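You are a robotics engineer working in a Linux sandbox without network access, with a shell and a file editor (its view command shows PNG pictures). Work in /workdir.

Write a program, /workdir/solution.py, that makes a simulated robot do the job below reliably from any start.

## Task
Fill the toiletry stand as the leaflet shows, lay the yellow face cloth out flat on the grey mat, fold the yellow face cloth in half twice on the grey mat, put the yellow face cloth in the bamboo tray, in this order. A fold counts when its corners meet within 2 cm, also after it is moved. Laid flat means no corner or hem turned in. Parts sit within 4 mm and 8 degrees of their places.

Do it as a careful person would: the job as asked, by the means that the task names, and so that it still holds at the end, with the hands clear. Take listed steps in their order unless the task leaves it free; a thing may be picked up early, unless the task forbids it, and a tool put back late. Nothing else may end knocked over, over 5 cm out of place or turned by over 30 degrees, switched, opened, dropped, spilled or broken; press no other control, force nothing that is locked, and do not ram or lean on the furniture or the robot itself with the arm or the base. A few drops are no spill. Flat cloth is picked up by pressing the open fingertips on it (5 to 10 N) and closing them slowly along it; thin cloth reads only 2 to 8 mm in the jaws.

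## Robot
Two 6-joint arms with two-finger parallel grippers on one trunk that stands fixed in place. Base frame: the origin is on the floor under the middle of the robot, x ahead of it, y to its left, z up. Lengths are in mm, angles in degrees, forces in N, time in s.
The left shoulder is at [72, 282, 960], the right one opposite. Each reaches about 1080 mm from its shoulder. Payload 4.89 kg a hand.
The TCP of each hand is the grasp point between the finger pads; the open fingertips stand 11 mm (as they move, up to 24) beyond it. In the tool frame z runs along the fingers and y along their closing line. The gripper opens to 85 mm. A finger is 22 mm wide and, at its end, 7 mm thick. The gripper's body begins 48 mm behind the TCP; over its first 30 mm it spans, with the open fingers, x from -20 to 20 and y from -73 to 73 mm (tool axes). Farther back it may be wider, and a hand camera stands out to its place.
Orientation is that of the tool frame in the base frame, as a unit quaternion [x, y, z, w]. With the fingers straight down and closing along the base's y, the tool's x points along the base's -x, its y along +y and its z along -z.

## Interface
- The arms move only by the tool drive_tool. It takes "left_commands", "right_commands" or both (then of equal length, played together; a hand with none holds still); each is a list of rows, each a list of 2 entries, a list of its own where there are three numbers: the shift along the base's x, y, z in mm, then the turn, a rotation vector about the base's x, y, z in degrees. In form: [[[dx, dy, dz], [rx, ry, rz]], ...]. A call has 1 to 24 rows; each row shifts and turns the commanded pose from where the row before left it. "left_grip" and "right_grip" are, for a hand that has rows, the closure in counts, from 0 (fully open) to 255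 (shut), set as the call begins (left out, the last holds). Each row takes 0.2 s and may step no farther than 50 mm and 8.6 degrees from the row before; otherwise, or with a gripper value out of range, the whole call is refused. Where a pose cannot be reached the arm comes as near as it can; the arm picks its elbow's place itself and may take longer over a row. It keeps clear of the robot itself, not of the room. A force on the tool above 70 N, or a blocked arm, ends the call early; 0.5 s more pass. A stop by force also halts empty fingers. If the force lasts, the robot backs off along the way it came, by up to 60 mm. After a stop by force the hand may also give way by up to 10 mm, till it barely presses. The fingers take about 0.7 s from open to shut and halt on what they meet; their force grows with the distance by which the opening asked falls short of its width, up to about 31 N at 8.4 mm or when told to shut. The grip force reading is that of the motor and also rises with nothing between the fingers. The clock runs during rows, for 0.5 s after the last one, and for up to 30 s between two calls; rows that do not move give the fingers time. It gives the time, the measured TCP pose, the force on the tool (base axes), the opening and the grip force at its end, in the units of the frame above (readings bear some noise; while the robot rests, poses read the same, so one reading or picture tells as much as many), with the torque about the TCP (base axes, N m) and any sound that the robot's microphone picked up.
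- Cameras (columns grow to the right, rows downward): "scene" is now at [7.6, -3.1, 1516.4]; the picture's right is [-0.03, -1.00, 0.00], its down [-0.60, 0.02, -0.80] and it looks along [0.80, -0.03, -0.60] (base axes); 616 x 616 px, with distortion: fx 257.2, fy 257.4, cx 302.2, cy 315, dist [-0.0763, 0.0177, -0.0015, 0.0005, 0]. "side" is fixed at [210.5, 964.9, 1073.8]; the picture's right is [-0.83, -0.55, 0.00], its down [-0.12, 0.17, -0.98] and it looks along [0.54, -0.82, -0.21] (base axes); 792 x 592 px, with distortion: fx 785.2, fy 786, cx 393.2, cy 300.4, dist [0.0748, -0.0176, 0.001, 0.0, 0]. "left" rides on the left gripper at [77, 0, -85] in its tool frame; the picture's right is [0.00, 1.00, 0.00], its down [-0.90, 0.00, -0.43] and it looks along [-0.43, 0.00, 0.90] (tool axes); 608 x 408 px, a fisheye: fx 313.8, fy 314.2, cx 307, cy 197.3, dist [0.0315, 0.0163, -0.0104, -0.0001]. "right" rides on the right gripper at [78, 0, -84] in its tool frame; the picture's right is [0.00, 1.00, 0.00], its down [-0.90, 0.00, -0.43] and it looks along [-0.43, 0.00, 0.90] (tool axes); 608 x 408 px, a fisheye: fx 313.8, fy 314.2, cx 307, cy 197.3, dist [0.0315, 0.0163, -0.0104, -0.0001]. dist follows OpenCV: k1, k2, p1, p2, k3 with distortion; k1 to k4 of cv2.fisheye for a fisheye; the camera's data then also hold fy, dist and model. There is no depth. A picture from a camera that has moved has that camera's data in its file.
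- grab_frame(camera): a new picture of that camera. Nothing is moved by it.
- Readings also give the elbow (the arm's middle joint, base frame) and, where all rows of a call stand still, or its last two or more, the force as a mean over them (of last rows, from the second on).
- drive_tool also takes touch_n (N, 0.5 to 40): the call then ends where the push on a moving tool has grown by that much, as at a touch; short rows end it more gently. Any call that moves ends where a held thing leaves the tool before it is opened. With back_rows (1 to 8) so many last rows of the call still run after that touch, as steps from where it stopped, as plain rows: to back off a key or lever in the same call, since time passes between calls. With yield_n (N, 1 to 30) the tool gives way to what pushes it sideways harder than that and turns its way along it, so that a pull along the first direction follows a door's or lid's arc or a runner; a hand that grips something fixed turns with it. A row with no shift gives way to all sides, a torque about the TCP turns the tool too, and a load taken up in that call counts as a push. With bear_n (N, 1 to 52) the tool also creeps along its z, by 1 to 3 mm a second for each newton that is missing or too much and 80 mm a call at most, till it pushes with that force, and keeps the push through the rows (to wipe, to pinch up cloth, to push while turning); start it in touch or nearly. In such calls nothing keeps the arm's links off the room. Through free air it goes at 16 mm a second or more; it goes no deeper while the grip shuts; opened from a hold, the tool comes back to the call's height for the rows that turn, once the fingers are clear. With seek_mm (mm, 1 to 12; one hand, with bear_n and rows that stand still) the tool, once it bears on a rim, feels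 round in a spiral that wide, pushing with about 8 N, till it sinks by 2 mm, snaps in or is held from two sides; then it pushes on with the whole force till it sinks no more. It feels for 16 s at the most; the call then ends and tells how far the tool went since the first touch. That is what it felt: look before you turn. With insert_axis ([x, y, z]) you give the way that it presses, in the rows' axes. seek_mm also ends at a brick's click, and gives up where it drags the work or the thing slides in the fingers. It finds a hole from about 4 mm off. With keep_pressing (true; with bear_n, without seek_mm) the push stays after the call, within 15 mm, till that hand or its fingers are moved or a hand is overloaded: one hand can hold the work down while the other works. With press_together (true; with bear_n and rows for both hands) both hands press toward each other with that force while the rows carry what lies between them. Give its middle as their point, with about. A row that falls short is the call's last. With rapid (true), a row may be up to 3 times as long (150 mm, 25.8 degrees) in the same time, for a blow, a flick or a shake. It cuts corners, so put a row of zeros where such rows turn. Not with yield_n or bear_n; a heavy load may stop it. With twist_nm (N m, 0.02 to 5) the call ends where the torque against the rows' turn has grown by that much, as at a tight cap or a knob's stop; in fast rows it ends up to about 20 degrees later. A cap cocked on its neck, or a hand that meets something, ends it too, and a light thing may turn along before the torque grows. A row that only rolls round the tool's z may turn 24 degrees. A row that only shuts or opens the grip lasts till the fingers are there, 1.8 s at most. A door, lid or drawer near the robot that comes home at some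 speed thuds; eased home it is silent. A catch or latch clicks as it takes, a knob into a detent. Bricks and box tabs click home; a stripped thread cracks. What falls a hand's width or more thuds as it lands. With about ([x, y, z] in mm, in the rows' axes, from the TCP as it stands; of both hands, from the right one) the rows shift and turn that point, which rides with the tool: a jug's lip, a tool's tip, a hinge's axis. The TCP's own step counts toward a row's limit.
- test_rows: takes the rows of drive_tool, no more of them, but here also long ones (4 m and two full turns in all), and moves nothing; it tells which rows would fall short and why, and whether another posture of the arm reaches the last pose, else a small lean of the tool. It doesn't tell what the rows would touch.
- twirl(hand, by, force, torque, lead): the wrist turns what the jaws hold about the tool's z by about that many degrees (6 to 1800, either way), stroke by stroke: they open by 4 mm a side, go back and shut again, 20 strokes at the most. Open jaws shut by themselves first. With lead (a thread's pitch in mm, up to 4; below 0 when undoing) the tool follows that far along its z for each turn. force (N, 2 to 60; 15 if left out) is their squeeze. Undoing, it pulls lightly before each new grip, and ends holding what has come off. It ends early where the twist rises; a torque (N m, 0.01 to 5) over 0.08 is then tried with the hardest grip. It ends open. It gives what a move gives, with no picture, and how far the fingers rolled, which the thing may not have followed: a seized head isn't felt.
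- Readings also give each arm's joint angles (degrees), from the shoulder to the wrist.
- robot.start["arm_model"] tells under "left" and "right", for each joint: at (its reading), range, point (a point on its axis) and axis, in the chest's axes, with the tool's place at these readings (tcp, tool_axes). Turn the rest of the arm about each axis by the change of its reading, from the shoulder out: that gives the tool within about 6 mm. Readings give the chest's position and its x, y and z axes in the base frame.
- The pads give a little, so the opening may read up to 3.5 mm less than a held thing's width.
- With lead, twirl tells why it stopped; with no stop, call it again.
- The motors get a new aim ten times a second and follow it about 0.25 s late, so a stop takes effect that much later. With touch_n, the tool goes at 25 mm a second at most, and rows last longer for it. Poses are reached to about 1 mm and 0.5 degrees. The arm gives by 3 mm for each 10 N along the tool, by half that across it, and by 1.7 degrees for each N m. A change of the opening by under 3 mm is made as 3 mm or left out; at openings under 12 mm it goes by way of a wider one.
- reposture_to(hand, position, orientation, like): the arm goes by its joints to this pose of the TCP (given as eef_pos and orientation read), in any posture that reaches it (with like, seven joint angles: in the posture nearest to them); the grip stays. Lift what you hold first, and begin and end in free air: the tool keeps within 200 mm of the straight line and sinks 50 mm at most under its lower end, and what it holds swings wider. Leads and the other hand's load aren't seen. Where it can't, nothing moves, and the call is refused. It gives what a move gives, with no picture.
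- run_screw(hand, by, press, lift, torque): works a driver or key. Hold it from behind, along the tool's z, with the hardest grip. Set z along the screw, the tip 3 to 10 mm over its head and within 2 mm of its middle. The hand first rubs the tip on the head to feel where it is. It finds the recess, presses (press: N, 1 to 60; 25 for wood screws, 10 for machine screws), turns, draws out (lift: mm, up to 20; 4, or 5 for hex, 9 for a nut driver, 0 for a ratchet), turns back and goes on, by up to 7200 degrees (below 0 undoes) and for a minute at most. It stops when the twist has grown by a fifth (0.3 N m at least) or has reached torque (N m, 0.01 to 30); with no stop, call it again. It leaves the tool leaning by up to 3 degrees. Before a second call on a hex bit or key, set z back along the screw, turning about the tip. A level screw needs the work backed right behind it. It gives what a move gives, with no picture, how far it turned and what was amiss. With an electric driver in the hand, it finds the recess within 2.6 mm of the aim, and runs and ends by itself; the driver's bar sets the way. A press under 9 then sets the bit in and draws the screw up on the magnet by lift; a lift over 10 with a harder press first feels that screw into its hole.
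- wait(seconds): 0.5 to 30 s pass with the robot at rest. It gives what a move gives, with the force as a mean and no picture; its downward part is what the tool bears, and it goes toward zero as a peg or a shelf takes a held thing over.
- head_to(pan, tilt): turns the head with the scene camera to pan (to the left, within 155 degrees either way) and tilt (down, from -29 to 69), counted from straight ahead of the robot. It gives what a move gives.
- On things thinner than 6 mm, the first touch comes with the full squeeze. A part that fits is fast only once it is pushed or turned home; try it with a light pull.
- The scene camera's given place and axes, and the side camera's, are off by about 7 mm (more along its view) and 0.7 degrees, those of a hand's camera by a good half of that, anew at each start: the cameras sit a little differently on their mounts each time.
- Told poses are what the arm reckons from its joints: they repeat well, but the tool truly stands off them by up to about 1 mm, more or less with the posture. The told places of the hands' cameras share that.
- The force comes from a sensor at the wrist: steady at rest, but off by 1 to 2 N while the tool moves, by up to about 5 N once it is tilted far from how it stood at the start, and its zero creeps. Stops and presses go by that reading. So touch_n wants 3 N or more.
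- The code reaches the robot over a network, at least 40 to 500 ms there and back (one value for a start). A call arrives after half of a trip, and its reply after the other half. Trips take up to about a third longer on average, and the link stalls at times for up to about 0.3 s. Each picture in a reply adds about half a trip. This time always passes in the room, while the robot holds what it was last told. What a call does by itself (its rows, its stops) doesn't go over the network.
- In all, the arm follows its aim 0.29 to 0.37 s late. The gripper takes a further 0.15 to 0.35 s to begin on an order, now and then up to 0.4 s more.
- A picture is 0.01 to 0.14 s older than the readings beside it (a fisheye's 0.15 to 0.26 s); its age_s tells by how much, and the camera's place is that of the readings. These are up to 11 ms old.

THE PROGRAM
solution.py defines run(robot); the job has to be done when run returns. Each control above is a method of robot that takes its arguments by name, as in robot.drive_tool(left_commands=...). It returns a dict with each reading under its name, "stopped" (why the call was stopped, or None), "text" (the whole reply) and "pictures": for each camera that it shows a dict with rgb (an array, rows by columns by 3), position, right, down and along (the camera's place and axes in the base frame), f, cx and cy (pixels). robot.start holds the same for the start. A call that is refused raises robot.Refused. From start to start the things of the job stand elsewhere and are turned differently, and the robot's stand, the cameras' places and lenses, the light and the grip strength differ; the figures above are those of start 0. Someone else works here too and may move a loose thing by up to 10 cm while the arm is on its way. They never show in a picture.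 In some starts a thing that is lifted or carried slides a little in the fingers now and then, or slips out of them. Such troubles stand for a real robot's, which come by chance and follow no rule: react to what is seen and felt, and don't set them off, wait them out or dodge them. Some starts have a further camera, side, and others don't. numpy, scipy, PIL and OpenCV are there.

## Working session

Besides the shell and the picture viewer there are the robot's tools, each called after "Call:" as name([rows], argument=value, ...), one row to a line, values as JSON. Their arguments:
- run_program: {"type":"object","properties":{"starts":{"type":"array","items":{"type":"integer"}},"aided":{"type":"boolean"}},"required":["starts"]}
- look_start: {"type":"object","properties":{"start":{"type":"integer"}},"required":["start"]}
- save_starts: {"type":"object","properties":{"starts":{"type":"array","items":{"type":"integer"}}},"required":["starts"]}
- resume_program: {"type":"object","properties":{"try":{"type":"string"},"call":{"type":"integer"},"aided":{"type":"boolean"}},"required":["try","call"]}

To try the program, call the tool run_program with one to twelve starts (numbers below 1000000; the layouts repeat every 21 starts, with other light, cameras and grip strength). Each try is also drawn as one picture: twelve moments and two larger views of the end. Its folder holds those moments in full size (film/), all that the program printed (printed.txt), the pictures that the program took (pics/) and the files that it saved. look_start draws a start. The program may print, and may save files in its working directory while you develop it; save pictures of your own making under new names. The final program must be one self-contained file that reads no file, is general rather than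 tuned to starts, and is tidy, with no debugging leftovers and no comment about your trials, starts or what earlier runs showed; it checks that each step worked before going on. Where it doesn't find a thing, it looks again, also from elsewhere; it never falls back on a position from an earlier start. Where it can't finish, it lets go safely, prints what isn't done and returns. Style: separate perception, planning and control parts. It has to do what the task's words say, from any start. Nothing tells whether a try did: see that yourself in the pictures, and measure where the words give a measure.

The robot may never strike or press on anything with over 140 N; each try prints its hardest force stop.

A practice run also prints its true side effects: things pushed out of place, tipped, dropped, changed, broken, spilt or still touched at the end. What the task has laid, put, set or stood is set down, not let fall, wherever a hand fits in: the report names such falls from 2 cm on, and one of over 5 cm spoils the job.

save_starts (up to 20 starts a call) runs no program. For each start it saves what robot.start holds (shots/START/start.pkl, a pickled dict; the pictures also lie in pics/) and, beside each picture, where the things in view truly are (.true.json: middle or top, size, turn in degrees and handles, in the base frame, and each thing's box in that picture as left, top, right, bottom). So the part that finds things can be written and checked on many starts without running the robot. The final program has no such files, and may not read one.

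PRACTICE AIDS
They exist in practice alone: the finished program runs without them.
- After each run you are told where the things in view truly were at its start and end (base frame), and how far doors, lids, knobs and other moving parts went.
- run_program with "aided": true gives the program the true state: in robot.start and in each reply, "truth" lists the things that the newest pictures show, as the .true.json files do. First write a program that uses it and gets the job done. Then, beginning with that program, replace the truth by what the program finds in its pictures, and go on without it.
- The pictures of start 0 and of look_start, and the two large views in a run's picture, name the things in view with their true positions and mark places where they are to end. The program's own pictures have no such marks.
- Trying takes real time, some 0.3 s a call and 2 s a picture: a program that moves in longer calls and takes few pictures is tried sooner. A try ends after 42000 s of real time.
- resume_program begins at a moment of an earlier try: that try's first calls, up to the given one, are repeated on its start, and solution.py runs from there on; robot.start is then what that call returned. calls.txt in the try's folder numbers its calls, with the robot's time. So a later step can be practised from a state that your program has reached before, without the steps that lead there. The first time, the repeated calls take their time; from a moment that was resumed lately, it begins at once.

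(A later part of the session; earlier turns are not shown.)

```bash
cd /workdir/dev; cat src/32_plan_cloth.py src/54_cloth.py; cat tail_x.py
```

```text
# ------------------------------------------------------------------------------------------------------
# Spreading, folding and carrying the cloth
# ------------------------------------------------------------------------------------------------------

SHUT_TIPS = 23.0
FROM_SIDE, FROM_HEM = 16.0, 20.0    # where a corner is pinched


@dataclass(frozen=True)
class Pinch:
    """Poses just over the cloth for one hand or both, how wide the fingers begin and how far they gather it."""
    poses: dict
    opening: float = 42.0
    gathered: float = 16.0


@dataclass(frozen=True)
class Surroundings:
    """The mat, and what the hands have to keep clear of."""
    mat: Rect
    bodies: list
    boxes: list

    def allows(self, hand, pose, opening):
        fingertips = pose.to_base([[0, side * opening / 2, SHUT_TIPS] for side in (1, -1)])
        on_table = self.mat.to_local(fingertips)[:, 0].min() > -self.mat.size[0] / 2 - 15
        return (on_table and yaw_is_possible(hand, pose.pos, pose.yaw) and wrist_span(hand, pose) <= LONGEST_SPAN + 1
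                and clearance(pose, opening, self.bodies, self.boxes) > 0)


def tips_of(pose):
    return pose.to_base([0, 0, SHUT_TIPS])


def tips_at(hand, xy, z, yaw, lean=(0.0, 0.0)):
    """A pose within reach that has the shut fingertips at a point."""
    tips = at_height(xy, z)
    pose = Pose(tips, yaw, lean)
    pose = within_reach(hand, pose.moved(tips - tips_of(pose)))
    return pose.moved(tips - tips_of(pose))


def level_pinch(hand, xy, z, yaw):
    """Like tips_at, with both fingertips at one height if leaning sideways gives enough reach."""
    sideways = heading(yaw) * np.sign(heading(yaw) @ outward_from(hand, xy))
    for lean in range(0, 21, 2):
        pose = tips_at(hand, xy, z, yaw, lean * sideways)
        if np.allclose(pose.lean, lean * sideways):
            return pose
    return tips_at(hand, xy, z, yaw)


def slant_of(pose):
    """By how many degrees the closing line is off the level."""
    return float(np.degrees(np.arcsin(abs(pose.axes[2, 1]))))


def yaws_closing_along(direction, liked):
    """The yaws at which the fingers close along a direction, the nearest to the liked one first."""
    return sorted(wrap(bearing(direction) - 90, 180) + np.array([-180, 0, 180]), key=lambda yaw: abs(yaw - liked))


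def plan_tip_pinch(hand, tip, around, liked_yaw):
    """A pinch at a tip: across one of its hems if it looks like a true corner, else along its middle; or None."""
    grips = [(tip.pos + FROM_HEM * tip.inward, tip.inward)]
    if tip.flaw < 1.1:
        grips = [(tip.apex + FROM_SIDE * along + FROM_HEM * across, across) for along, across in (tip.edges, tip.edges[::-1])]
    poses = [level_pinch(hand, place, around.mat.z + 11, yaw)
             for place, across in grips for yaw in yaws_closing_along(across, liked_yaw)]
    poses = [pose for pose in poses if around.allows(hand, pose, Pinch.opening)]
    if not poses:
        return None
    return Pinch({hand: min(poses, key=lambda pose: abs(pose.yaw - liked_yaw) + 15 * slant_of(pose))})


def plan_first_tip(cloth, around, failed):
    """The tip by which the right hand is to lift the cloth, and its pinch; or None."""
    def cost(tip):
        return tip.flaw + norm(tip.pos - around.mat.centre) / 150 + 2 * sum(norm(tip.pos - at) < 40 for at in failed)

    for tip in sorted(cloth.tips, key=cost):
        pinch = plan_tip_pinch("right", tip, around, 0)
        if pinch:
            return tip, pinch
    return None


def plan_unfurling(pose, tip, mat):
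    """The right hand's way to let the cloth hang from one tip, and its way to lay it across the mat."""
    start, way, top = tips_of(pose)[:2], heading(-105), mat.centre + [-10, 120]
    yaw = pose.yaw + wrap(bearing(way) - bearing(-tip.inward))
    if not yaw_is_possible("right", top, yaw):
        yaw = wrap(yaw, 180)
    hanging = [tips_at("right", start + share * (top - start), mat.z + height, pose.yaw + share * (yaw - pose.yaw))
               for share, height in ((0.05, 240), (0.3, 400), (1, 384))]
    laying = [tips_at("right", top + run * way, mat.z + height, yaw) for run, height in ((90, 254), (230, 114), (350, 54))]
    return hanging, laying


def plan_second_tip(cloth, held, around):
    """A pinch of the left hand at the side of a cloth that the right hand holds at one end, or None."""
    if not cloth.tips:
        return None
    tail = max(cloth.tips, key=lambda tip: norm(tip.pos - held))
    sides = [tip for tip in cloth.tips if tip is not tail and 0.7 < norm(tip.pos - held) / CLOTH_SIDE < 1.23]
    for tip in sorted(sides, key=lambda tip: 15 * tip.flaw - abs(cross(unit(tail.pos - held), tip.pos - held))):
        pinch = plan_tip_pinch("left", tip, around, 150 if tip.pos[0] > around.mat.centre[0] else 0)
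        if pinch:
            return pinch
    return None


def plan_hem_pinch(left, right, inward, around):
    """A pinch across a hem by both hands, at the corners that end it; or None."""
    along, poses = unit(left - right), {}
    for hand, corner in (("left", left), ("right", right)):
        place = corner - SIDE[hand] * FROM_SIDE * along + FROM_HEM * inward
        options = [level_pinch(hand, place, around.mat.z + 9, yaw) for yaw in yaws_closing_along(inward, 90)]
        poses[hand] = next((pose for pose in options if around.allows(hand, pose, Pinch.opening)), None)
    return Pinch(poses) if all(poses.values()) else None


def plan_corner_pair(cloth, around, failed):
    """A pinch at the two tips that most likely are neighbouring corners, or None."""
    options = []
    for pair in combinations(cloth.tips, 2):
        left, right = sorted(pair, key=lambda tip: -tip.pos[1])
        span, skew = norm(left.apex - right.apex), abs(bearing(left.apex - right.apex) - 90)
        inward = left_of(unit(left.apex - right.apex))
        inward *= np.sign(inward @ (left.inward + right.inward))
        cost = (left.flaw + right.flaw + abs(span - CLOTH_SIDE) / 25 + cloth.bow(left, right) / 15 + 0.5 * inward[0]
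                + sum(norm(tip.pos - at) < 40 for tip in pair for at in failed))
        pinch = cost < 6 and skew < 55 and plan_hem_pinch(left.apex, right.apex, inward, around)
        if pinch:
            options.append((cost + skew / 60 + sum(map(slant_of, pinch.poses.values())) / 15, pinch))
    return min(options, key=lambda option: option[0])[1] if options else None


def plan_stretching(poses, mat, away):
    """The ways of both hands, as far apart as they are, to let the cloth hang and to lay it on the mat:
    away from the robot, or toward it."""
    left, right = (tips_of(poses[hand])[:2] for hand in HANDS)
    span, turn, start = norm(left - right), wrap(90 - bearing(left - right)), mat.to_local((left + right) / 2)

    def way(stations):
        return {hand: [tips_at(hand, mat.to_base([x, y]) + SIDE[hand] * span / 2 * heading(90 - turn * (1 - share)),
                               mat.z + height, np.clip(poses[hand].yaw + share * turn, -135, 135))
                       for x, y, height, share in stations] for hand in HANDS}

    if away:
        hanging = [(*start, 90, 0), (*(start + [-120, 0]) / 2, 220, 0.5), (-150, 0, 310, 1), (-202, 0, 294, 1)]
        laying = [(-202, 0, 244, 1), (-132, 0, 224, 1), (48, 0, 64, 1), (98, 0, 21, 1), (113, 0, 16, 1)]
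    else:
        hanging = [(*start, 94, 0), (*(start + [-60, 0]) / 2, 214, 0.5), (-80, -30, 344, 1), (105, -45, 344, 1)]
        laying = [(95, -45, 294, 1), (5, -40, 204, 1), (-100, -15, 74, 1), (-130, 0, 28, 1)]
    return way(hanging), way(laying)


def fold_way(hand, pose, goal, z, arc):
    """A hand's way from where it pinched to a goal. The arc gives the share of the way, the fingertips' height
    over z and how far the fingers point back toward the crease."""
    start = tips_of(pose)[:2]
    return [tips_at(hand, start + share * (goal - start), z + height, pose.yaw, lean * unit(start - goal))
            for share, height, lean in arc]


def plan_first_fold(cloth, around):
    """The pinch of the far corners, and both hands' ways that lay them on the near ones; or None.
    They go a little to the right, since the second fold takes the inner layer farther than the outer one."""
    far_left, near_left, near_right, far_right = cloth.corners
    inward = unit(near_left + near_right - far_left - far_right)
    pinch = plan_hem_pinch(far_left, far_right, inward, around)
    if pinch is None:
        return None
    leftward = unit(near_left - near_right)
    goals = {"left": near_left - 37 * inward - (FROM_SIDE + 9) * leftward,
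             "right": near_right - 40 * inward + (FROM_SIDE - 9) * leftward}
    arc = ((0.05, 29, 0), (0.2, 69, 0), (0.5, 99, 10), (0.8, 76, 25), (0.95, 42, 30), (1, 12, 30))
    return pinch, {hand: fold_way(hand, pinch.poses[hand], goals[hand], around.mat.z, arc) for hand in HANDS}


def plan_second_fold(cloth, around):
    """The left hand's pinch of both layers at the left end, and its way that lays it on the right end; or None."""
    far_left, near_left, near_right, far_right = cloth.corners
    start, end = 0.65 * near_left + 0.35 * far_left, 0.65 * near_right + 0.35 * far_right
    way = unit(end - start)
    pose = tips_at("left", start + 19 * way, around.mat.z + 11, yaws_closing_along(way, 0)[0], 9 * way)
    if not around.allows("left", pose, 50):
        return None
    arc = ((0.05, 30, -6), (0.2, 70, 0), (0.5, 105, 10), (0.8, 80, 24), (0.95, 45, 30), (1, 21, 30))
    return Pinch({"left": pose}, 50), {"left": fold_way("left", pose, end - 50 * way, around.mat.z, arc)}


def plan_carry(cloth, tray, around):
    """The right hand's pinch of the four corners, its way to lift the folded cloth and its way to lay it in
    the tray; or None."""
    far_left, _, corner, _ = cloth.corners
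    inward, opening, half = unit(far_left - corner), 58.0, 97.0
    pose = tips_at("right", corner + (opening / 2 - 2) * inward, around.mat.z + 17,
                   yaws_closing_along(inward, -45)[0], 14 * inward)
    if not around.allows("right", pose, opening):
        return None
    length, start = 2 * half - 35, tips_of(pose)[:2]
    lifting = [tips_at("right", start + share * length * inward, around.mat.z + 5 + height, pose.yaw)
               for share, height in ((0.15, 0.5 * length), (0.55, 0.95 * length), (0.7, length + 50))]
    turn = wrap(tray.yaw + 45 - bearing(inward), 90)
    inward, floor = heading(bearing(inward) + turn), tray.z - TRAY_HEIGHT + TRAY_FLOOR + 5
    first, last = tray.centre + (half - 25) * inward, tray.centre - (half - 45) * inward
    laying = [tips_at("right", first + share * (last - first), floor + height, pose.yaw + turn, lean * inward)
              for share, height, lean in ((0, length + 45, 0), (0, 0.92 * length, 0), (0.25, 0.75 * length, 5),
                                          (0.6, 0.45 * length, 15), (0.9, 0.17 * length, 25), (1, 10, 25))]
    return Pinch({"right": pose}, opening, 26), {"right": lifting}, {"right": laying}


class ClothJob:
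    """Spreads the cloth on the mat, folds it twice and lays it in the tray."""

    ROUNDS, SPREADINGS = 4, 12
    PRESS, EMPTY = 7.0, 1.5

    def __init__(self, place, bodies, stand):
        self.place, self.arms, self.mat = place, place.arms, place.mat
        self.bodies, self.stand, self.tray = bodies, stand, None
        self.safe_height = place.table_z + 170

    @property
    def around(self):
        return Surroundings(self.mat, self.bodies, [self.stand] + walls_of(self.tray))

    def run(self):
        self.locate_tray()
        for _ in range(self.ROUNDS):
            cloth = self.fold(plan_first_fold(self.spread(), self.around), 25)
            if cloth and judge_folded(cloth, 2, 1):
                cloth = self.fold(plan_second_fold(cloth, self.around), 30)
                if cloth and judge_folded(cloth, 2, 2) and self.carry(cloth):
                    return
        raise Trouble("the cloth does not stay folded")

    # Looking

    def view_from(self, hand, pose):
        """A picture from a pose, with the other hand out of the way."""
        aside = self.place.above_mat(-200, 430 * SIDE[OTHER[hand]], 300)
        self.arms.travel({hand: pose, OTHER[hand]: aside}, self.safe_height, FULL_OPENING)
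        return self.arms.look(hand)

    def locate_tray(self):
        for lookout in ((-60, -330, 360), (-120, -300, 300), (-40, -420, 360), (0, -240, 360), (-120, -450, 300)):
            view = self.view_from("right", self.place.above_mat(*lookout))
            self.tray = find_tray(view, self.place.region(0, -350, (700, 700)))
            if self.tray:
                return
        raise Trouble("the tray is not to be seen")

    def over_mat(self):
        return self.place.above_mat(-110, 10, 375, 0, (6, 0))

    def locate_cloth(self, layers=1):
        """The cloth: on the mat, or else wherever it lies."""
        z = self.mat.z + CLOTH_THICKNESS * (layers - 0.4)
        cloth = find_cloth(self.view_from("left", self.over_mat()), z)
        if cloth and cloth.is_whole and self.mat.outside_by(cloth.centre) < 0:
            return cloth
        for lookout in ((40, -330, 330), (-170, -330, 360), (40, -100, 360), (-40, -520, 360), (-170, 100, 360)):
            cloth = cloth or find_cloth(self.view_from("right", self.place.above_mat(*lookout)), z)
        if cloth is None:
            raise Trouble("the cloth is not to be seen")
        for _ in range(3):
            hand = "left" if cloth.centre[1] > 0 else "right"
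            cloth = find_cloth(self.view_from(hand, Pose(at_height(cloth.centre - [70, 0], z + 330))), z) or cloth
            if cloth.is_whole:
                break
        return cloth

    # Handling

    def holding(self, hands):
        return [hand for hand in hands if self.EMPTY < self.arms.opening(hand) < 30]

    def pinch(self, pinch):
        """Press the open fingertips on the cloth and close them along it. Says whether all hold cloth."""
        hands = list(pinch.poses)
        self.arms.travel({hand: pose.up(45) for hand, pose in pinch.poses.items()}, self.safe_height, pinch.opening)
        if self.arms.move({hand: [pose] for hand, pose in pinch.poses.items()}, step=5, touch_n=self.PRESS) == "fell short":
            return False
        for _ in range(4):
            self.arms.bear(hands, self.PRESS)
            if all(self.arms.force(hand)[2] > 0.6 * self.PRESS for hand in hands):
                break
        self.arms.set_opening(hands, pinch.gathered, rows=2, bear_n=self.PRESS)
        self.arms.set_opening(hands, 0)
        self.arms.move({hand: [self.arms.pose(hand).up(14)] for hand in hands}, step=7, settle=1)
        return self.holding(hands) == hands

    def lead(self, ways, step=22):
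        """Move hands that hold the cloth. Says whether they got there and still hold it."""
        return not self.arms.move(ways, step=step, settle=1) and self.holding(ways) == list(ways)

    def release(self, hands, opening=40):
        """Open the fingers and draw them out of the cloth, backward along their length and up."""
        self.arms.set_opening(hands, opening)
        ways = {}
        for hand in hands:
            pose = self.arms.pose(hand)
            back = at_height(-pose.axes[:2, 2], 0)
            ways[hand] = [pose.moved(30 * back).up(25), pose.moved(60 * back).up(120)]
        self.arms.move(ways, step=20)

    def give_up_hold(self):
        """Let go of the cloth; if it hangs from a hand, first lay it on the mat."""
        hands = self.holding(HANDS)
        if any(tips_of(self.arms.pose(hand))[2] > self.mat.z + 70 for hand in hands):
            hand = hands[-1]
            self.release([OTHER[hand]])
            self.arms.travel({OTHER[hand]: parking_pose(OTHER[hand])}, self.safe_height)
            pose = self.arms.pose(hand)
            self.arms.go(hand, pose.at(at_height(pose.pos, self.mat.z + 400)),
                         *(self.place.above_mat(x, 0, height, pose.yaw) for x, height in ((70, 400), (-110, 55))), step=25)
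            self.release([hand])
        else:
            self.release(HANDS)

    # The steps

    def spread(self):
        """Lift and lay the cloth again and again till it lies flat on the mat. Gives it as it then lies."""
        failed = []
        for _ in range(self.SPREADINGS):
            cloth = self.locate_cloth()
            if judge_flat(cloth, self.mat):
                return cloth
            pinch = plan_corner_pair(cloth, self.around, failed)
            if pinch:
                done = self.pinch(pinch) and self.stretch(away=True)
            else:
                tip, pinch = plan_first_tip(cloth, self.around, failed) or (None, None)
                if pinch is None:
                    raise Trouble("the cloth lies where the hands cannot pinch it")
                done = self.pinch(pinch) and self.unfurl(tip)
            failed = [] if done else failed + [tips_of(pose)[:2] for pose in pinch.poses.values()]
            self.give_up_hold()
        raise Trouble("the cloth does not lie flat")

    def stretch(self, away):
        """Let the cloth hang between both hands and lay it on the mat."""
        def poses():
            return {hand: self.arms.pose(hand) for hand in HANDS}

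        if not self.lead(plan_stretching(poses(), self.mat, away)[0], 30):
            return False
        slack = CLOTH_SIDE - 2 * FROM_SIDE + 6 - norm(tips_of(poses()["left"]) - tips_of(poses()["right"]))
        if slack > 0:
            apart = {hand: [pose.moved([0, SIDE[hand] * slack / 2, 0])] for hand, pose in poses().items()}
            self.arms.move(apart, step=1.5, touch_n=3)
        return self.lead(plan_stretching(poses(), self.mat, away)[1], 25)

    def unfurl(self, tip):
        """Draw the cloth out across the mat by one tip; then take it by a second one too, and stretch it."""
        hanging, laying = plan_unfurling(self.arms.pose("right"), tip, self.mat)
        self.arms.travel({"left": self.place.above_mat(-225, 420, 357)}, self.safe_height)
        if not (self.lead({"right": hanging}, 35) and self.lead({"right": laying}, 25)):
            return False
        self.arms.travel({"left": self.over_mat()}, self.safe_height, FULL_OPENING)
        cloth = find_cloth(self.arms.look("left"), self.mat.z + 3)
        pinch = cloth and plan_second_tip(cloth, self.arms.pose("right").pos[:2], self.around)
        return pinch is None or self.pinch(pinch) and self.stretch(away=False)

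    def fold(self, plan, opening):
        """Carry a fold out. Gives the cloth as it then lies, or None."""
        if plan is None:
            return None
        pinch, ways = plan
        if not (self.pinch(pinch) and self.lead(ways, 20)):
            self.give_up_hold()
            return None
        self.release(list(ways), opening)
        return self.locate_cloth(layers=4 if len(ways) == 1 else 2)

    def carry(self, cloth):
        """Take the folded cloth to the tray. Says whether it lies in there, still folded."""
        self.locate_tray()
        plan = plan_carry(cloth, self.tray, self.around)
        if plan is None:
            return False
        pinch, lifting, laying = plan
        if not (self.pinch(pinch) and self.lead(lifting, 20) and self.lead(laying, 16)):
            self.give_up_hold()
            return False
        self.release(["right"])
        view = self.view_from("right", Pose(at_height(self.tray.centre - [50, 0], self.tray.z + 185)))
        cloth = find_cloth(view, self.tray.z - 5)
        return bool(cloth and judge_folded(cloth, 2, 2) and self.tray.outside_by(cloth.outline).max() < 0)
P=dict(run='027_start3',steps='12', f1=(50,45), y1=(6,12), side=16, hem=20, op1=42, g1=16, rel1=25, z1=12,
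       s2=0.35, d2=19, op2=50, l2=9, g2=16, e2=50, x2=0, z2=21, rel2=30, press=0,
       grip='corner', opc=58, dc=27, lc=14, gc=26, relc=40, zc=10, leanc=25, fwd=25, back=45, over=45, ls=60, ds=40, ops=72, zs=8, lr=40, rels=36, zr=24, dragf=4, tipat=55, lat=5)
def plan_first_fold(cloth, around):
    global FROM_SIDE, FROM_HEM
    FROM_SIDE,FROM_HEM=P['side'],P['hem']
    far_left, near_left, near_right, far_right = cloth.corners
    inward = unit(near_left + near_right - far_left - far_right)
    pinch = replace(plan_hem_pinch(far_left, far_right, inward, around),opening=P['op1'],gathered=P['g1'])
    leftward = unit(near_left - near_right)
    goals = {"left": near_left - P['f1'][0] * inward - (FROM_SIDE + P['y1'][0]) * leftward,
             "right": near_right - P['f1'][1] * inward + (FROM_SIDE - P['y1'][1]) * leftward}
    arc = ((0.05, 29, 0), (0.2, 69, 0), (0.5, 99, 10), (0.8, 76, 25), (0.95, 42, 30), (1, P['z1'], 30))
    return pinch, {hand: fold_way(hand, pinch.poses[hand], goals[hand], around.mat.z, arc) for hand in HANDS}
def plan_second_fold(cloth, around):
    far_left, near_left, near_right, far_right = cloth.corners; s=P['s2']
    start, end = (1-s) * near_left + s * far_left, (1-s) * near_right + s * far_right
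    way = unit(end - start)
    pose = tips_at("left", start + P['d2'] * way, around.mat.z + 11, yaws_closing_along(way, 0)[0], P['l2'] * way)
    arc = ((0.05+P.get('adv2',0)/200, 30, -6), (0.2, 70, 0), (0.5, 105, 10), (0.8, 80, 24), (0.95, 45, 30), (1, P['z2'], 30))
    return Pinch({"left": pose}, P['op2'],P['g2']), {"left": fold_way("left", pose, end - P['e2'] * way+P['x2']*left_of(way), around.mat.z, arc)}
def plan_carry(cloth, tray, around):
    FL,NL,NR,FR = cloth.corners; c=cloth.corners.mean(0)
    point,quarter={'corner':(NR,45),'centre':(FL,45),'left':((FL+NL)/2,0),'far':((FL+FR)/2,0),'near':((NL+NR)/2,0),'right':((FR+NR)/2,0),
                   'nl':(NL,45),'fr':(FR,45)}[P['grip']]
    inward, opening, half = unit(c - point), P['opc'], 97.0 if quarter else 72.
    pose = tips_at("right", point + P['dc'] * inward, around.mat.z + P.get("zp",17), yaws_closing_along(inward, P.get('yawc',-10))[0], P['lc'] * inward)
    length, start = 2 * half - P.get("cut",35), tips_of(pose)[:2]
    lifting = [tips_at("right", start + share * length * inward, around.mat.z + 5 + height, pose.yaw)
               for share, height in ((0.15, 0.5 * length), (0.55, 0.95 * length), (0.7, length + 60))]
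    turn = wrap(tray.yaw + quarter - bearing(inward), 90)
    inward, floor = heading(bearing(inward) + turn), tray.z - TRAY_HEIGHT + TRAY_FLOOR + 5
    first, last = tray.centre + (half - P['fwd']) * inward, tray.centre - (half - P['back']) * inward; L=P['leanc']
    laying = [tips_at("right", first + share * (last - first), floor + height, pose.yaw + turn, lean * inward)
              for share, height, lean in ((0, length + 60, 0), (0, 0.92 * length+P.get('hi',0), 0), (0.25, 0.75 * length, L*.2),
                                          (0.6, 0.45 * length, L*.6), (0.9, 0.17 * length+P['zc']-10, L), (1, P['zc'], L))]
    return Pinch({"right": pose}, opening, P['gc']), {"right": lifting}, {"right": laying}
def plan_stretching(poses, mat, away):
    left, right = (tips_of(poses[hand])[:2] for hand in HANDS)
    span, turn, start = norm(left - right), wrap(90 - bearing(left - right)), mat.to_local((left + right) / 2)
    def way(stations):
        return {hand: [tips_at(hand, mat.to_base([x, y]) + SIDE[hand] * span / 2 * heading(90 - turn * (1 - share)),
                               mat.z + height, np.clip(poses[hand].yaw + share * turn, -135, 135),(lean,0))
                       for x, y, height, share, lean in stations] for hand in HANDS}
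    hanging = [(*start, 90, 0,0), (*(start + [20, 0]) / 2, 220, 0.5,0), (60, 0, 310, 1,0), (170, 0, 294, 1,0)]
    laying = [(170, 0, 244, 1,0), (120, 0, 224, 1,10), (-40, 0, 74, 1,30), (-85, 0, 30, 1,30), (-100, 0, 13, 1,30)]
    return way(hanging), way(laying)
def pinch2(self, pinch):
    hands = list(pinch.poses); adv=P.get('adv%d'%(3-len(hands)),0)
    self.arms.travel({hand: pose.up(45) for hand, pose in pinch.poses.items()}, self.safe_height, pinch.opening)
    if self.arms.move({hand: [pose] for hand, pose in pinch.poses.items()}, step=5, touch_n=self.PRESS) == "fell short":
        return False
    for _ in range(4):
        self.arms.bear(hands, self.PRESS)
        if all(self.arms.force(hand)[2] > 0.6 * self.PRESS for hand in hands):
            break
    if adv:
        d=np.array([0,-1,0]) if len(hands)==1 else np.array([-1,0,0]); n=3
        for o in np.linspace(pinch.opening,pinch.gathered,n+1)[1:]:
            self.arms.move({h:[self.arms.pose(h).moved(d*adv/n)] for h in hands},dict.fromkeys(hands,o),settle=1,bear_n=self.PRESS)
    else: self.arms.set_opening(hands, pinch.gathered, rows=2, bear_n=self.PRESS)
    self.arms.set_opening(hands, 0)
    self.arms.move({hand: [self.arms.pose(hand).up(14)] for hand in hands}, step=7, settle=1)
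    return self.holding(hands) == hands
ClothJob.pinch=pinch2
def report(tag):
    c=np.array(spy.CUR.truth['yellow face cloth']['own_corners']); t=spy.CUR.truth['yellow face cloth']
    if tag=='fold1':
        L=c[np.argsort(-c[:,1])]; out=[]
        for p in (L[:2],L[2:]):
            p=p[np.argsort(p[:,2])]; out.append((p[1]-p[0]).astype(int).tolist())
        print('R',tag,out); return
    d=c[:,None]-c[None]; b=c[np.argsort(c[:,2])]
    print('R',tag,'xy %.0f 3d %.0f'%(norm(d[...,:2],axis=2).max(),norm(d,axis=2).max()),(c-b[0]).astype(int).tolist(),'z',b[0][2],'top',t['top_z'],'mid',np.round(np.array(t['centre'][:2])-spy.CUR.truth['bamboo tray']['centre'][:2]) if tag=='carry' else '')
def run(robot):
    P.update(spy.variant())
    j=spy.resumed(globals(),robot,P['run']); a=j.arms; m=j.mat; S=P['steps']
    cloth=j.locate_cloth({'1':1,'2':2,'c':4,'s':4,'f':1}[S[0]])
    if 'f' in S:
        j.pinch(plan_corner_pair(cloth,j.around,[])) and j.stretch(away=False); j.release(HANDS,P.get('relf',25)); cloth=j.locate_cloth(); print('R flat',judge_flat(cloth,m),spy.short(cloth)[:40],np.array(spy.CUR.truth['yellow face cloth']['own_corners']).astype(int).tolist(),spy.CUR.truth['yellow face cloth']['lies_open'])
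    if '1' in S: cloth=j.fold(plan_first_fold(cloth,j.around),P['rel1']); report('fold1')
    if '2' in S: cloth=j.fold(plan_second_fold(cloth,j.around),P['rel2']); report('fold2')
    if P['press']:
        FL,NL,NR,FR=cloth.corners; c=cloth.corners.mean(0)
        for p,d in (((FL+NL)/2,FL-NL),((FL+FR)/2,FL-FR)):
            q=tips_at('left',p+14*unit(c-p),m.z+45,yaws_closing_along(d,0)[0])
            a.travel({'left':q},880,70); a.go('left',q.up(-50),step=5,touch_n=P['press']); a.go('left',a.pose('left').up(60))
        cloth=j.locate_cloth(4); report('press')
    if 'c' in S:
        a.travel({'left':parking_pose('left')},900)
        pinch,lifting,laying=plan_carry(cloth,j.tray,j.around)
        ok=j.pinch(pinch); report('pinched w%.1f'%a.opening('right')); ok=ok and j.lead(lifting,20) and j.lead(laying,16)
        j.release(['right'],P['relc']); j.view_from("right", Pose(at_height(j.tray.centre - [50, 0], j.tray.z + 185))); print('R ok',ok); report('carry')
    if 's' in S:
        a.travel({'left':parking_pose('left')},900)
        def truth(): return np.array(spy.CUR.truth['yellow face cloth']['own_corners'])
        FL,NL,NR,FR=cloth.corners; edge=m.centre[0]-195; c=(FL+NR)/2; inward=unit(FL-NR)
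        q=Pose(at_height(c,m.z+11+12),bearing(inward)); goal=np.array([edge-P['over']+norm(c-NR),c[1]])
        a.travel({'right':q.up(30)},880,85); a.go('right',q.up(-12),step=5,touch_n=P['dragf']); p=a.pose('right')
        a.go('right',Pose(at_height(goal,p.pos[2]),0),step=7,settle=1); a.go('right',a.pose('right').up(60),step=20)
        view=j.view_from('right',Pose(at_height(goal+[0,0],m.z+230)))
        cloth=find_cloth(view,m.z+10); i=cloth.corners[:,0].argmin(); NR=cloth.corners[i]; inward=unit(cloth.corners[i-2]-NR)
        report('slid seen %s %.0f true %s'%(NR.round(),bearing(inward),truth().mean(0).round()))
        yaw=yaws_closing_along(inward,-90)[0]; L=P['ls']
        g=tips_at('right',NR+P['ds']*inward+P['lat']*left_of(inward),m.z+P['zs'],yaw,L*inward)
        a.travel({'right':g.moved(at_height(-70*inward,0))},880,P['ops'])
        if a.go('right',g,step=5,touch_n=6,settle=1): print('R touched')
        a.look('right'); a.set_opening(['right'],0); a.look('right'); report('gripped w%.1f depth %s'%(a.opening('right'),g.to_tool(truth())[:,[2,0]].round().astype(int).tolist()))
        start=tips_of(g)[:2]; length=200-P['ds']+10
        lifting=[tips_at('right',start+s*length*inward,m.z+5+h,yaw,L*inward) for s,h in ((0.02,.2*length),(0.15,.5*length),(.45,.9*length),(.55,length+50))]
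        tray=j.tray; turn=wrap(tray.yaw+45-bearing(inward)-20,90)+20
        inward,floor=heading(bearing(inward)+turn),tray.z-TRAY_HEIGHT+TRAY_FLOOR
        first,last=tray.centre+P.get('first',65)*inward,tray.centre-P['tipat']*inward; R=P['lr']
        laying=[tips_at('right',first+s*(last-first),floor+h,yaw+turn,l*inward) for s,h,l in ((0,length+55,L),(0,.92*length,L),(.25,.75*length,L),(.6,.48*length,L),(.9,.24*length,R+10),(1,P['zr'],R))]
        ok=j.lead({'right':lifting},20) and j.lead({'right':laying},16); a.look('right'); report('laid')
        a.set_opening(['right'],P['rels']); print('R F',a.force('right')); p=a.pose('right'); a.go('right',p.moved(-50*p.axes[:,2]),p.moved(-50*p.axes[:,2]).up(80),step=12)
        j.view_from("right", Pose(at_height(j.tray.centre - [50, 0], j.tray.z + 185))); report('carry')
```

```bash
cd /workdir/dev; cat src/20_view.py src/22_parts.py
```

```text
# ======================================================================================================
# Perception
# ======================================================================================================

MOUNT_SPREAD = np.array([10, 10, 10, 1, 1, 1, 0.5, 0.5])


class View:
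    """A picture of a hand's fisheye camera, and what it takes to relate its pixels to the room.

    mount corrects the camera's told place and axes: three shifts and three turns in its own axes, then the
    arm's tilt about the base's x and y. white is the table's colour as this camera sees it."""

    def __init__(self, picture, hand_pose, opening, mount, white):
        self.picture, self.hand_pose, self.opening, self.white = picture, hand_pose, opening, white
        self.rgb = cv2.GaussianBlur(picture["rgb"].astype(np.float32), (0, 0), 0.7)
        self.focal = np.array([picture["f"], picture["fy"]])
        self.centre = np.array([picture["cx"], picture["cy"]])
        self._likenesses = {}
        self.remount(mount)

    def remount(self, mount):
        told = Rotation.from_matrix(np.transpose([self.picture[axis] for axis in ("right", "down", "along")]))
        self.origin = self.picture["position"] + told.apply(mount[:3])
        turn, tilt = Rotation.from_rotvec([mount[3:6], [*mount[6:], 0]], degrees=True)
        self.axes = (tilt * told * turn).as_matrix()

    def _distortion(self, angle):
        return np.polyval([*self.picture["dist"][3::-1], 1], angle * angle)

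    def project(self, points):
        local = (np.asarray(points, float) - self.origin) @ self.axes
        angle = np.minimum(np.arctan2(norm(local[..., :2], axis=-1), local[..., 2]), 1.4)
        return self.centre + self.focal * unit(local[..., :2]) * (angle * self._distortion(angle))[..., None]

    def rays(self, pixels):
        offset = (np.asarray(pixels, float) - self.centre) / self.focal
        angle = radius = norm(offset, axis=-1)
        for _ in range(6):
            angle = radius / self._distortion(angle)
        return at_height(unit(offset) * np.sin(angle)[..., None], np.cos(angle)) @ self.axes.T

    def to_plane(self, pixels, z):
        rays = self.rays(pixels)
        return self.origin[:2] + rays[..., :2] * ((z - self.origin[2]) / np.minimum(rays[..., 2], -0.05))[..., None]

    def sample(self, image, points):
        return pick(image, self.project(points))

    def scale_at(self, point):
        """Pixels to the millimetre at a point."""
        return self.focal[0] / norm(point - self.origin)

    def shadow_of(self, solids, margin):
        """The pixels that convex solids, each given by its corners, cover."""
        mask = np.zeros(self.rgb.shape[:2], np.uint8)
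        for points in solids:
            cv2.fillConvexPoly(mask, cv2.convexHull(np.round(self.project(points)).astype(np.int32)), 1)
        return cv2.dilate(mask, disc(margin)) > 0

    @cached_property
    def clear(self):
        """1 where the picture shows the room, 0 where the hand is in the way."""
        half, tip = self.opening / 2, tip_length(self.opening)
        boxes = [((-12, 12), (half, half + 8), (tip - 40, tip)),
                 ((-13, 13), (half + 3, half + 15), (tip - 58, tip - 24)),
                 ((-18, 18), (min(half, 20) + 10, half * 0.4 + 56), (-80, tip - 53)),
                 ((-20, 20), (0, 40), (-90, -56))]
        solids = [self.hand_pose.to_base(np.array(list(product(*box))) * [1, side, 1])
                  for box in boxes for side in (1, -1)]
        clear = ~self.shadow_of(solids, 5)
        clear[:2] = clear[-2:] = clear[:, :2] = clear[:, -2:] = False
        return clear.astype(np.float32)

    @cached_property
    def lightness(self):
        return self.rgb.mean(-1)

    @cached_property
    def colour(self):
        """Each pixel's colour, in the terms of COLOURS."""
        tone = np.log((self.rgb + 6) / self.white)
        shade = np.log(self.lightness / np.percentile(self.lightness, 85) + 0.01)
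        colour = np.dstack([tone[..., 0] - tone[..., 1], tone[..., 2] - tone[..., 1], shade])
        return (colour * COLOUR_WEIGHTS).astype(np.float32)

    def likeness(self, name):
        """From 0 to 1 for each pixel, and over 0.5 where this colour is nearer than any other known one."""
        if name not in self._likenesses:
            likeness = np.ones_like(self.lightness)
            for other, rival in COLOURS.items():
                if other != name and (name, other) != ("white", "mat"):
                    apart = np.subtract(COLOURS[name], rival) * COLOUR_WEIGHTS
                    toward = (apart / (apart @ apart)).astype(np.float32)
                    likeness = np.minimum(likeness, self.colour @ toward - np.float32(rival * COLOUR_WEIGHTS @ toward))
            self._likenesses[name] = np.maximum(likeness, 0)
        return self._likenesses[name]

    @cached_property
    def yellowness(self):
        red, green, blue = np.moveaxis(self.rgb, -1, 0)
        return (np.minimum(red, green) - blue) / (np.maximum(red, green) + 10)

    def clear_of(self, bodies):
        return self.clear * ~self.shadow_of([solid for body in bodies for solid in body.solids], 3)

    def level_edges(self, image, clear, points, normals, z, reach):
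        """edges_between, across edges that lie in a level plane."""
        starts, ends = (self.project(at_height(points + way * reach * normals, z)) for way in (-1, 1))
        return edges_between(image, clear, starts, ends)


class Plan:
    """A square piece of a level plane as a view shows it: an image whose columns run along x, rows along y."""

    def __init__(self, view, centre, half, z, pitch=1.0):
        self.view, self.pitch, self.corner = view, pitch, np.asarray(centre, float)[:2] - half
        run = np.arange(0, 2 * half, pitch)
        self.points = np.dstack(np.meshgrid(run, run)) + self.corner
        self.pixels = view.project(at_height(self.points, z)).astype(np.float32)

    def of(self, image):
        return cv2.remap(np.asarray(image, np.float32), self.pixels, None, cv2.INTER_LINEAR)

    def outlines(self, mask):
        """The outlines of the mask's patches, counter-clockwise, the largest first."""
        found, _ = cv2.findContours(mask.astype(np.uint8), cv2.RETR_EXTERNAL, cv2.CHAIN_APPROX_NONE)
        found = [c if cv2.contourArea(c, True) > 0 else c[::-1] for c in found]
        return [c[:, 0] * self.pitch + self.corner for c in sorted(found, key=cv2.contourArea, reverse=True)]


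def pick(image, pixels):
    return map_coordinates(image, [pixels[..., 1], pixels[..., 0]], order=1, cval=0.0, output=np.float32)


def edges_between(image, clear, starts, ends):
    """The pixel on each line from start to end where the image falls most steeply (a colour image: where it
    changes most), and the size of that step: NaN where the place is hidden."""
    run = np.linspace(0, 1, 33)
    probes = starts[:, None] + run[:, None] * (ends - starts)[:, None]
    slopes = [np.gradient(gaussian_filter1d(pick(layer, probes), 1.0, axis=1), axis=1)
              for layer in np.moveaxis(np.atleast_3d(image), -1, 0)]
    step = np.maximum(-slopes[0], 0) if len(slopes) == 1 else norm(slopes, axis=0)
    step *= np.abs(np.arange(len(run)) - step.argmax(1)[:, None]) <= 8
    weight = np.maximum(step - 0.5 * step.max(1, keepdims=True), 0) + 1e-9
    share = weight @ run / weight.sum(1)
    size = np.where(pick(clear, probes).min(1) > 0.5, step.sum(1) * (np.abs(share - 0.5) < 0.43), np.nan)
    return starts + share[:, None] * (ends - starts), size


def hull_of(points):
    """The corners of the convex hull, and the outward normal of the side that begins at each."""
    corners = points[cv2.convexHull(points.astype(np.float32), returnPoints=False)[:, 0]]
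    return corners, -left_of(unit(np.roll(corners, -1, 0) - corners))


def along_hull(points, count):
    """Evenly spaced points on the convex hull, and the outward normals there."""
    corners, normals = hull_of(points)
    sides = np.roll(corners, -1, 0) - corners
    ends = np.cumsum(norm(sides, axis=1))
    run = (np.arange(count) + 0.5) / count * ends[-1]
    side = np.searchsorted(ends, run)
    return corners[side] + sides[side] - unit(sides[side]) * (ends[side] - run)[:, None], normals[side]


def beyond_hull(points, probes):
    """How far the probes lie outside the points' convex hull; negative inside."""
    corners, normals = hull_of(points)
    return (probes @ normals.T - (corners * normals).sum(1)).max(1)


def disc(radius):
    return cv2.getStructuringElement(cv2.MORPH_ELLIPSE, (2 * radius + 1, 2 * radius + 1))


def opened(mask, radius):
    return cv2.morphologyEx(mask.astype(np.uint8), cv2.MORPH_OPEN, disc(radius))


def area_of(outline):
    return cv2.contourArea(np.asarray(outline, np.float32))


# ------------------------------------------------------------------------------------------------------
# The mat, which also serves to calibrate the cameras
# ------------------------------------------------------------------------------------------------------

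def find_mat(view):
    """The mat as the most rectangular dark grey patch of about its size, or None."""
    z = USUAL_TABLE_HEIGHT + MAT_THICKNESS
    plan = Plan(view, view.to_plane(view.centre, z), 600, z, pitch=3.0)
    lightness, usable = plan.of(view.lightness), (plan.of(view.clear) > 0.5) & (plan.of(view.yellowness) < 0.12)
    bright = np.percentile(view.lightness, 90)
    best, best_fill = None, 0.9
    for level in np.arange(0.4, 0.85, 0.05):
        for outline in plan.outlines(opened(usable & (lightness < level * bright), 2))[:5]:
            rect = enclosing_rect(outline, z)
            if 290 < rect.size.min() and rect.size.max() < 430 and area_of(outline) / rect.size.prod() > best_fill:
                best, best_fill = rect, area_of(outline) / rect.size.prod()
    return best


def calibrate(views, mat):
    """Fit the mat and the cameras' mounts to the mat's edges, seen from many sides.
    views holds a list of views for each hand. Gives the mat and the mounts."""
    def unpack(values):
        return Rect(values[:2], values[2], values[3:5], values[5]), dict(zip(HANDS, np.split(values[6:], 2)))

    def misfit(values, seen):
        rect, mounts = unpack(values)
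        errors = [mount / MOUNT_SPREAD for mount in mounts.values()]
        for hand, view, pixels in seen:
            view.remount(mounts[hand])
            errors.append(rect.outside_by(view.to_plane(pixels, rect.z)) * 300 / (view.origin[2] - rect.z))
        return np.concatenate(errors)

    values = np.concatenate([mat.centre, [mat.yaw], mat.size, [mat.z], np.zeros(2 * len(MOUNT_SPREAD))])
    for reach in (18, 8, 4, 4):
        mat, mounts = unpack(values)
        seen = []
        for hand in HANDS:
            for view in views[hand]:
                view.remount(mounts[hand])
                pixels, fall = view.level_edges(-view.lightness, view.clear, *mat.rim(30), mat.z, reach)
                seen.append((hand, view, pixels[fall > 20]))
        values = least_squares(misfit, values, args=(seen,), loss="cauchy", f_scale=reach / 8, x_scale="jac").x
    return unpack(values)


def table_colour(views, mat):
    """The table's colour just beside the mat."""
    points, normals = mat.rim(30)
    points = at_height(points + 12 * normals, mat.z - MAT_THICKNESS)
    colours = np.concatenate([
        np.stack([view.sample(view.rgb[..., i], points) for i in range(3)], -1)[view.sample(view.clear, points) > 0.5]
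        for view in views]) + 6
    return np.median(colours / colours[:, 1:2], axis=0)


# ------------------------------------------------------------------------------------------------------
# The parts, the stand and the tray
# ------------------------------------------------------------------------------------------------------

WEAKEST_EDGE, FAIR_MATCH, GOOD_MATCH = 0.05, 0.3, 0.45


def silhouette_edges(view, clear, body, reach):
    """For each solid of the body: the edges near its silhouette, as edges_between gives them."""
    silhouettes, edges = [view.project(solid) for solid in body.solids], []
    reach = reach * view.scale_at(body.middle)
    image = view.likeness(SOAP.colour) if body.part is SOAP else view.colour  # a dark gap rings the soap in its dish
    for i, silhouette in enumerate(silhouettes):
        rim, normals = along_hull(silhouette, 32 if i else 64)
        for in_front in silhouettes[i + 1:]:
            visible = beyond_hull(in_front, rim) > reach / 2
            rim, normals = rim[visible], normals[visible]
        edges.append(edges_between(image, clear, rim - normals * reach, rim + normals * reach))
    return edges


def match(view, clear, body):
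    """From 0 to 1: how well the picture agrees with the body, in its outline and in its colour."""
    scale = view.scale_at(body.middle)
    errors, steps = np.concatenate([[beyond_hull(view.project(solid), pixels), step] for solid, (pixels, step)
                                    in zip(body.solids, silhouette_edges(view, clear, body, 3.5))], axis=1)
    outline = np.sum((np.abs(errors) < max(1.3, 1.3 * scale)) & (steps > WEAKEST_EDGE))
    outline /= max(np.isfinite(steps).sum(), 0.4 * len(steps))
    coloured = (view.likeness(body.part.colour) > 0.5) & (clear > 0.5)
    inside = view.shadow_of(body.solids[:1], 0) & ~view.shadow_of(body.solids[1:], 0) & (clear > 0.5)
    around = view.shadow_of(body.solids, int(8 * scale) + 2) & ~view.shadow_of(body.solids, int(1.5 * scale) + 1)
    filled = (coloured & inside).sum() / max(inside.sum(), 1)
    spilt = (coloured & around).sum() / max(around.sum(), 1)
    return float(outline * min(1.0, filled / 0.25) * (1 - spilt))


def fit_body(view, clear, body, shifts, turns=(), reaches=(6, 4, 2.5)):
    """Move a body till its silhouette lies on the picture's edges.
    shifts are vectors and turns are rotation vectors, each as long as that motion is likely to be."""
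    shifts, turns = np.reshape(shifts, (-1, 3)), np.reshape(turns, (-1, 3))
    scale, solids = view.scale_at(body.middle), [solid - body.middle for solid in body.solids]

    def motion(values):
        turn = Rotation.from_rotvec(values[len(shifts):] @ turns, degrees=True)
        return body.middle + values[:len(shifts)] @ shifts, turn

    def moved(values):
        place, turn = motion(values)
        return replace(body, foot=place + turn.apply(body.foot - body.middle), axis=turn.apply(body.axis))

    def misfit(values, seen):
        place, turn = motion(values)
        return np.concatenate([beyond_hull(view.project(place + turn.apply(solid)), pixels) / scale
                               for solid, pixels in zip(solids, seen)] + [0.4 * values])

    values = np.zeros(len(shifts) + len(turns))
    for reach in reaches:
        seen = [pixels[step > WEAKEST_EDGE] for pixels, step in silhouette_edges(view, clear, moved(values), reach)]
        values = least_squares(misfit, values, args=(seen,), loss="cauchy", f_scale=reach / 5, ftol=1e-3).x
    return moved(values)


def spots_of(view, part, area):
    """Pixels in the middle of patches that have the part's colour and about its size."""
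    z = area.z + part.profile[-1][0] * 0.75
    plan = Plan(view, area.centre, area.size.max() / 2, z, pitch=3.0)
    patch = plan.of(view.likeness(part.colour) * view.clear > 0.5)
    score = cv2.GaussianBlur(patch, (0, 0), part.radius / 6) - cv2.GaussianBlur(patch, (0, 0), part.radius / 1.5)
    peaks = (score > 0.15) & (score == cv2.dilate(score, disc(6))) & (area.outside_by(plan.points) < 0)
    return plan.pixels[peaks][np.argsort(-score[peaks])][:6]


def upright_guesses(view, part, spot, z):
    return [standing(part, view.to_plane(spot, z + part.profile[-1][0] * share), z) for share in (0.55, 0.75, 0.95)]


def fallen_guesses(view, part, spot, z):
    if part.height < 2 * part.radius:
        return [Body(part, at_height(view.to_plane(spot, z + part.height / 2), z + part.height), -UP)]
    middle = at_height(view.to_plane(spot, z + part.radius), z + part.radius)
    return [Body(part, middle - axis * (part.profile[-1][0] / 2 + along), axis)
            for axis in at_height(heading(np.arange(0, 360, 22.5)), 0) for along in (-9, 0, 9)]


def fit_resting(view, clear, body):
    """fit_body, by the motions that leave the body resting on a level surface."""
    return fit_body(view, clear, body, 10 * np.eye(3)[:2], 20 * UP if 45 < body.tilt < 135 else ())


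def find_part(view, part, area, guesses=upright_guesses):
    """The part on the table within an area, or None, and how well it matches."""
    best, best_match = None, GOOD_MATCH
    for spot in spots_of(view, part, area):
        for guess in guesses(view, part, spot, area.z):
            body = fit_resting(view, view.clear, guess)
            quality = match(view, view.clear, body)
            if quality > best_match:
                best, best_match = body, quality
    return best, best_match


def find_again(view, body, others=()):
    """The body once more, near where it is thought to rest, or None."""
    clear = view.clear_of(others)
    found = fit_resting(view, clear, body)
    return found if match(view, clear, found) > GOOD_MATCH else None


def find_in_hand(view, body):
    """The held body, moved up or down if it has clearly slid between the fingers, or None."""
    slides = sorted(np.arange(-6, body.part.height - body.part.tip_height, 6), key=abs)
    fits = [fit_body(view, view.clear, body.moved(-slide * UP), 8 * UP, reaches=(4, 2.5)) for slide in slides]
    matches = [match(view, view.clear, fit) - 0.05 * (norm(fit.foot - body.foot) > 4) for fit in fits]
    found = fits[int(np.argmax(matches))]
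    if max(matches) < FAIR_MATCH:
        return None
    return found if norm(found.foot - body.foot) > 4 else body


def find_seated(view, part, stand, others=()):
    """The part if it sits in its place in the stand, else None."""
    clear, place = view.clear_of(others), seated(part, stand)
    found = fit_body(view, clear, place, 3 * np.eye(3)[:2], reaches=(3.5, 2.5))
    least_match, farthest = (FAIR_MATCH, 4.0) if part is SOAP else (GOOD_MATCH, 2.5)
    return found if match(view, clear, found) > least_match and norm(found.foot - place.foot) < farthest else None


def box_points(rect, height):
    """Points on the top and bottom rims of a box whose top is the rectangle."""
    rim = rect.rim(2, share=1.0)[0]
    return np.concatenate([at_height(rim, rect.z), at_height(rim, rect.z - height)])


def fit_box(view, likeness, clear, rect, height, holes=(), focus=None, reaches=(9, 5, 3)):
    """Move a box on the table till its outline lies on the edges of its colour and its holes, given as
    (place along it, radius), lie on dark discs. What is near the focus counts most.
    Gives the box and the share of the visible edges that agree with it."""
    darkness, arc = -np.log(view.lightness + 6), np.arange(-110, 111, 7.5)
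    near_rims = [heading(arc + bearing(view.origin[:2] - rect.to_base([place, 0]))) for place, _ in holes]

    def outline(box):
        return view.to_plane(view.project(box_points(box, height)), box.z)

    def misfit(values, rim, discs):
        box = replace(rect, centre=values[:2], yaw=values[2])
        errors = [beyond_hull(outline(box), rim) - values[3]]
        errors += [norm(box.to_local(disc) - [place, 0], axis=1) - radius - values[4]
                   for disc, (place, radius) in zip(discs, holes)]
        return np.concatenate(errors)

    def weighted(values, rim, discs):
        points = np.concatenate([rim, *discs])
        weight = 1 if focus is None else 0.3 + np.exp(-(norm(points - focus, axis=1) / 60) ** 2)
        drift = values - [*rect.centre, rect.yaw, 0, 0]
        return np.concatenate([misfit(values, rim, discs) * weight, drift * [0.02, 0.02, 0.05, 1, 1]])

    values, box = np.array([*rect.centre, rect.yaw, 0, 0]), rect
    for reach in reaches:
        edges = [view.level_edges(likeness, clear, *along_hull(outline(box), 120), box.z, reach)]
        edges += [view.level_edges(darkness, clear, box.to_base([place, 0]) + radius * ring, ring, box.z, reach)
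                  for (place, radius), ring in zip(holes, near_rims)]
        rim, *discs = [view.to_plane(pixels[fall > 0.15], box.z) for pixels, fall in edges]
        values = least_squares(weighted, values, args=(rim, discs), loss="cauchy", f_scale=reach / 6).x
        box = replace(rect, centre=values[:2], yaw=values[2])
    visible = sum(np.isfinite(fall).sum() for _, fall in edges)
    return box, float((np.abs(misfit(values, rim, discs)) < 1.5).sum() / max(visible, 50))


def fit_stand(view, stand, filled, bodies, focus=None):
    """The stand near where it is thought to be, and how well it fits. filled are the parts that are in it."""
    holes = [(part.hole, part.profile[0][1] + 1.2) for part in STAND_PARTS if part not in filled]
    clear = view.clear_of(list(bodies) + [seated(part, stand) for part in filled])
    return fit_box(view, view.likeness("walnut"), clear, stand, STAND_HEIGHT, holes, focus)


def boxes_of(view, likeness, area, size, height):
    """Rough places of boxes of this size and colour, with their length along their first axis."""
    plan = Plan(view, area.centre, area.size.max() / 2, area.z + height, pitch=2.0)
    patches = cv2.morphologyEx(opened(plan.of(likeness * view.clear) > 0.5, 1), cv2.MORPH_CLOSE, disc(3))
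    for outline in plan.outlines(patches)[:4]:
        rect = enclosing_rect(outline, area.z + height)
        if rect.size[1] > 1.3 * rect.size[0]:
            rect = enclosing_rect(outline, rect.z, 90)
        if np.all(np.abs(rect.size - size - 8) < 28):
            yield replace(rect, size=size)


def find_stand(view, area, filled):
    """The stand, with its first axis toward the mug's hole, or None."""
    best, best_fit = None, 0.55
    wood = np.max([view.likeness(name) for name in ["walnut"] + [part.colour for part in filled if part.cap]], axis=0)
    for rect in boxes_of(view, wood, area, STAND_SIZE, STAND_HEIGHT):
        for turn in (0, 180):
            stand, _ = fit_stand(view, replace(rect, yaw=rect.yaw + turn), filled, ())
            stand, fit = fit_stand(view, stand, filled, ())
            fit += 0.05 * sum(find_seated(view, part, stand) is not None for part in filled)
            if fit > best_fit:
                best, best_fit = stand, fit
    return best


def find_tray(view, area):
    """The tray's rim, or None."""
    wood = np.maximum(view.likeness("bamboo"), view.likeness("walnut")) * (view.yellowness < CLOTH_YELLOWNESS)
    for rect in boxes_of(view, wood, area, TRAY_SIZE, TRAY_HEIGHT):
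        tray, fit = fit_box(view, wood, view.clear, rect, TRAY_HEIGHT)
        if fit > 0.4:
            return tray
    return None
```

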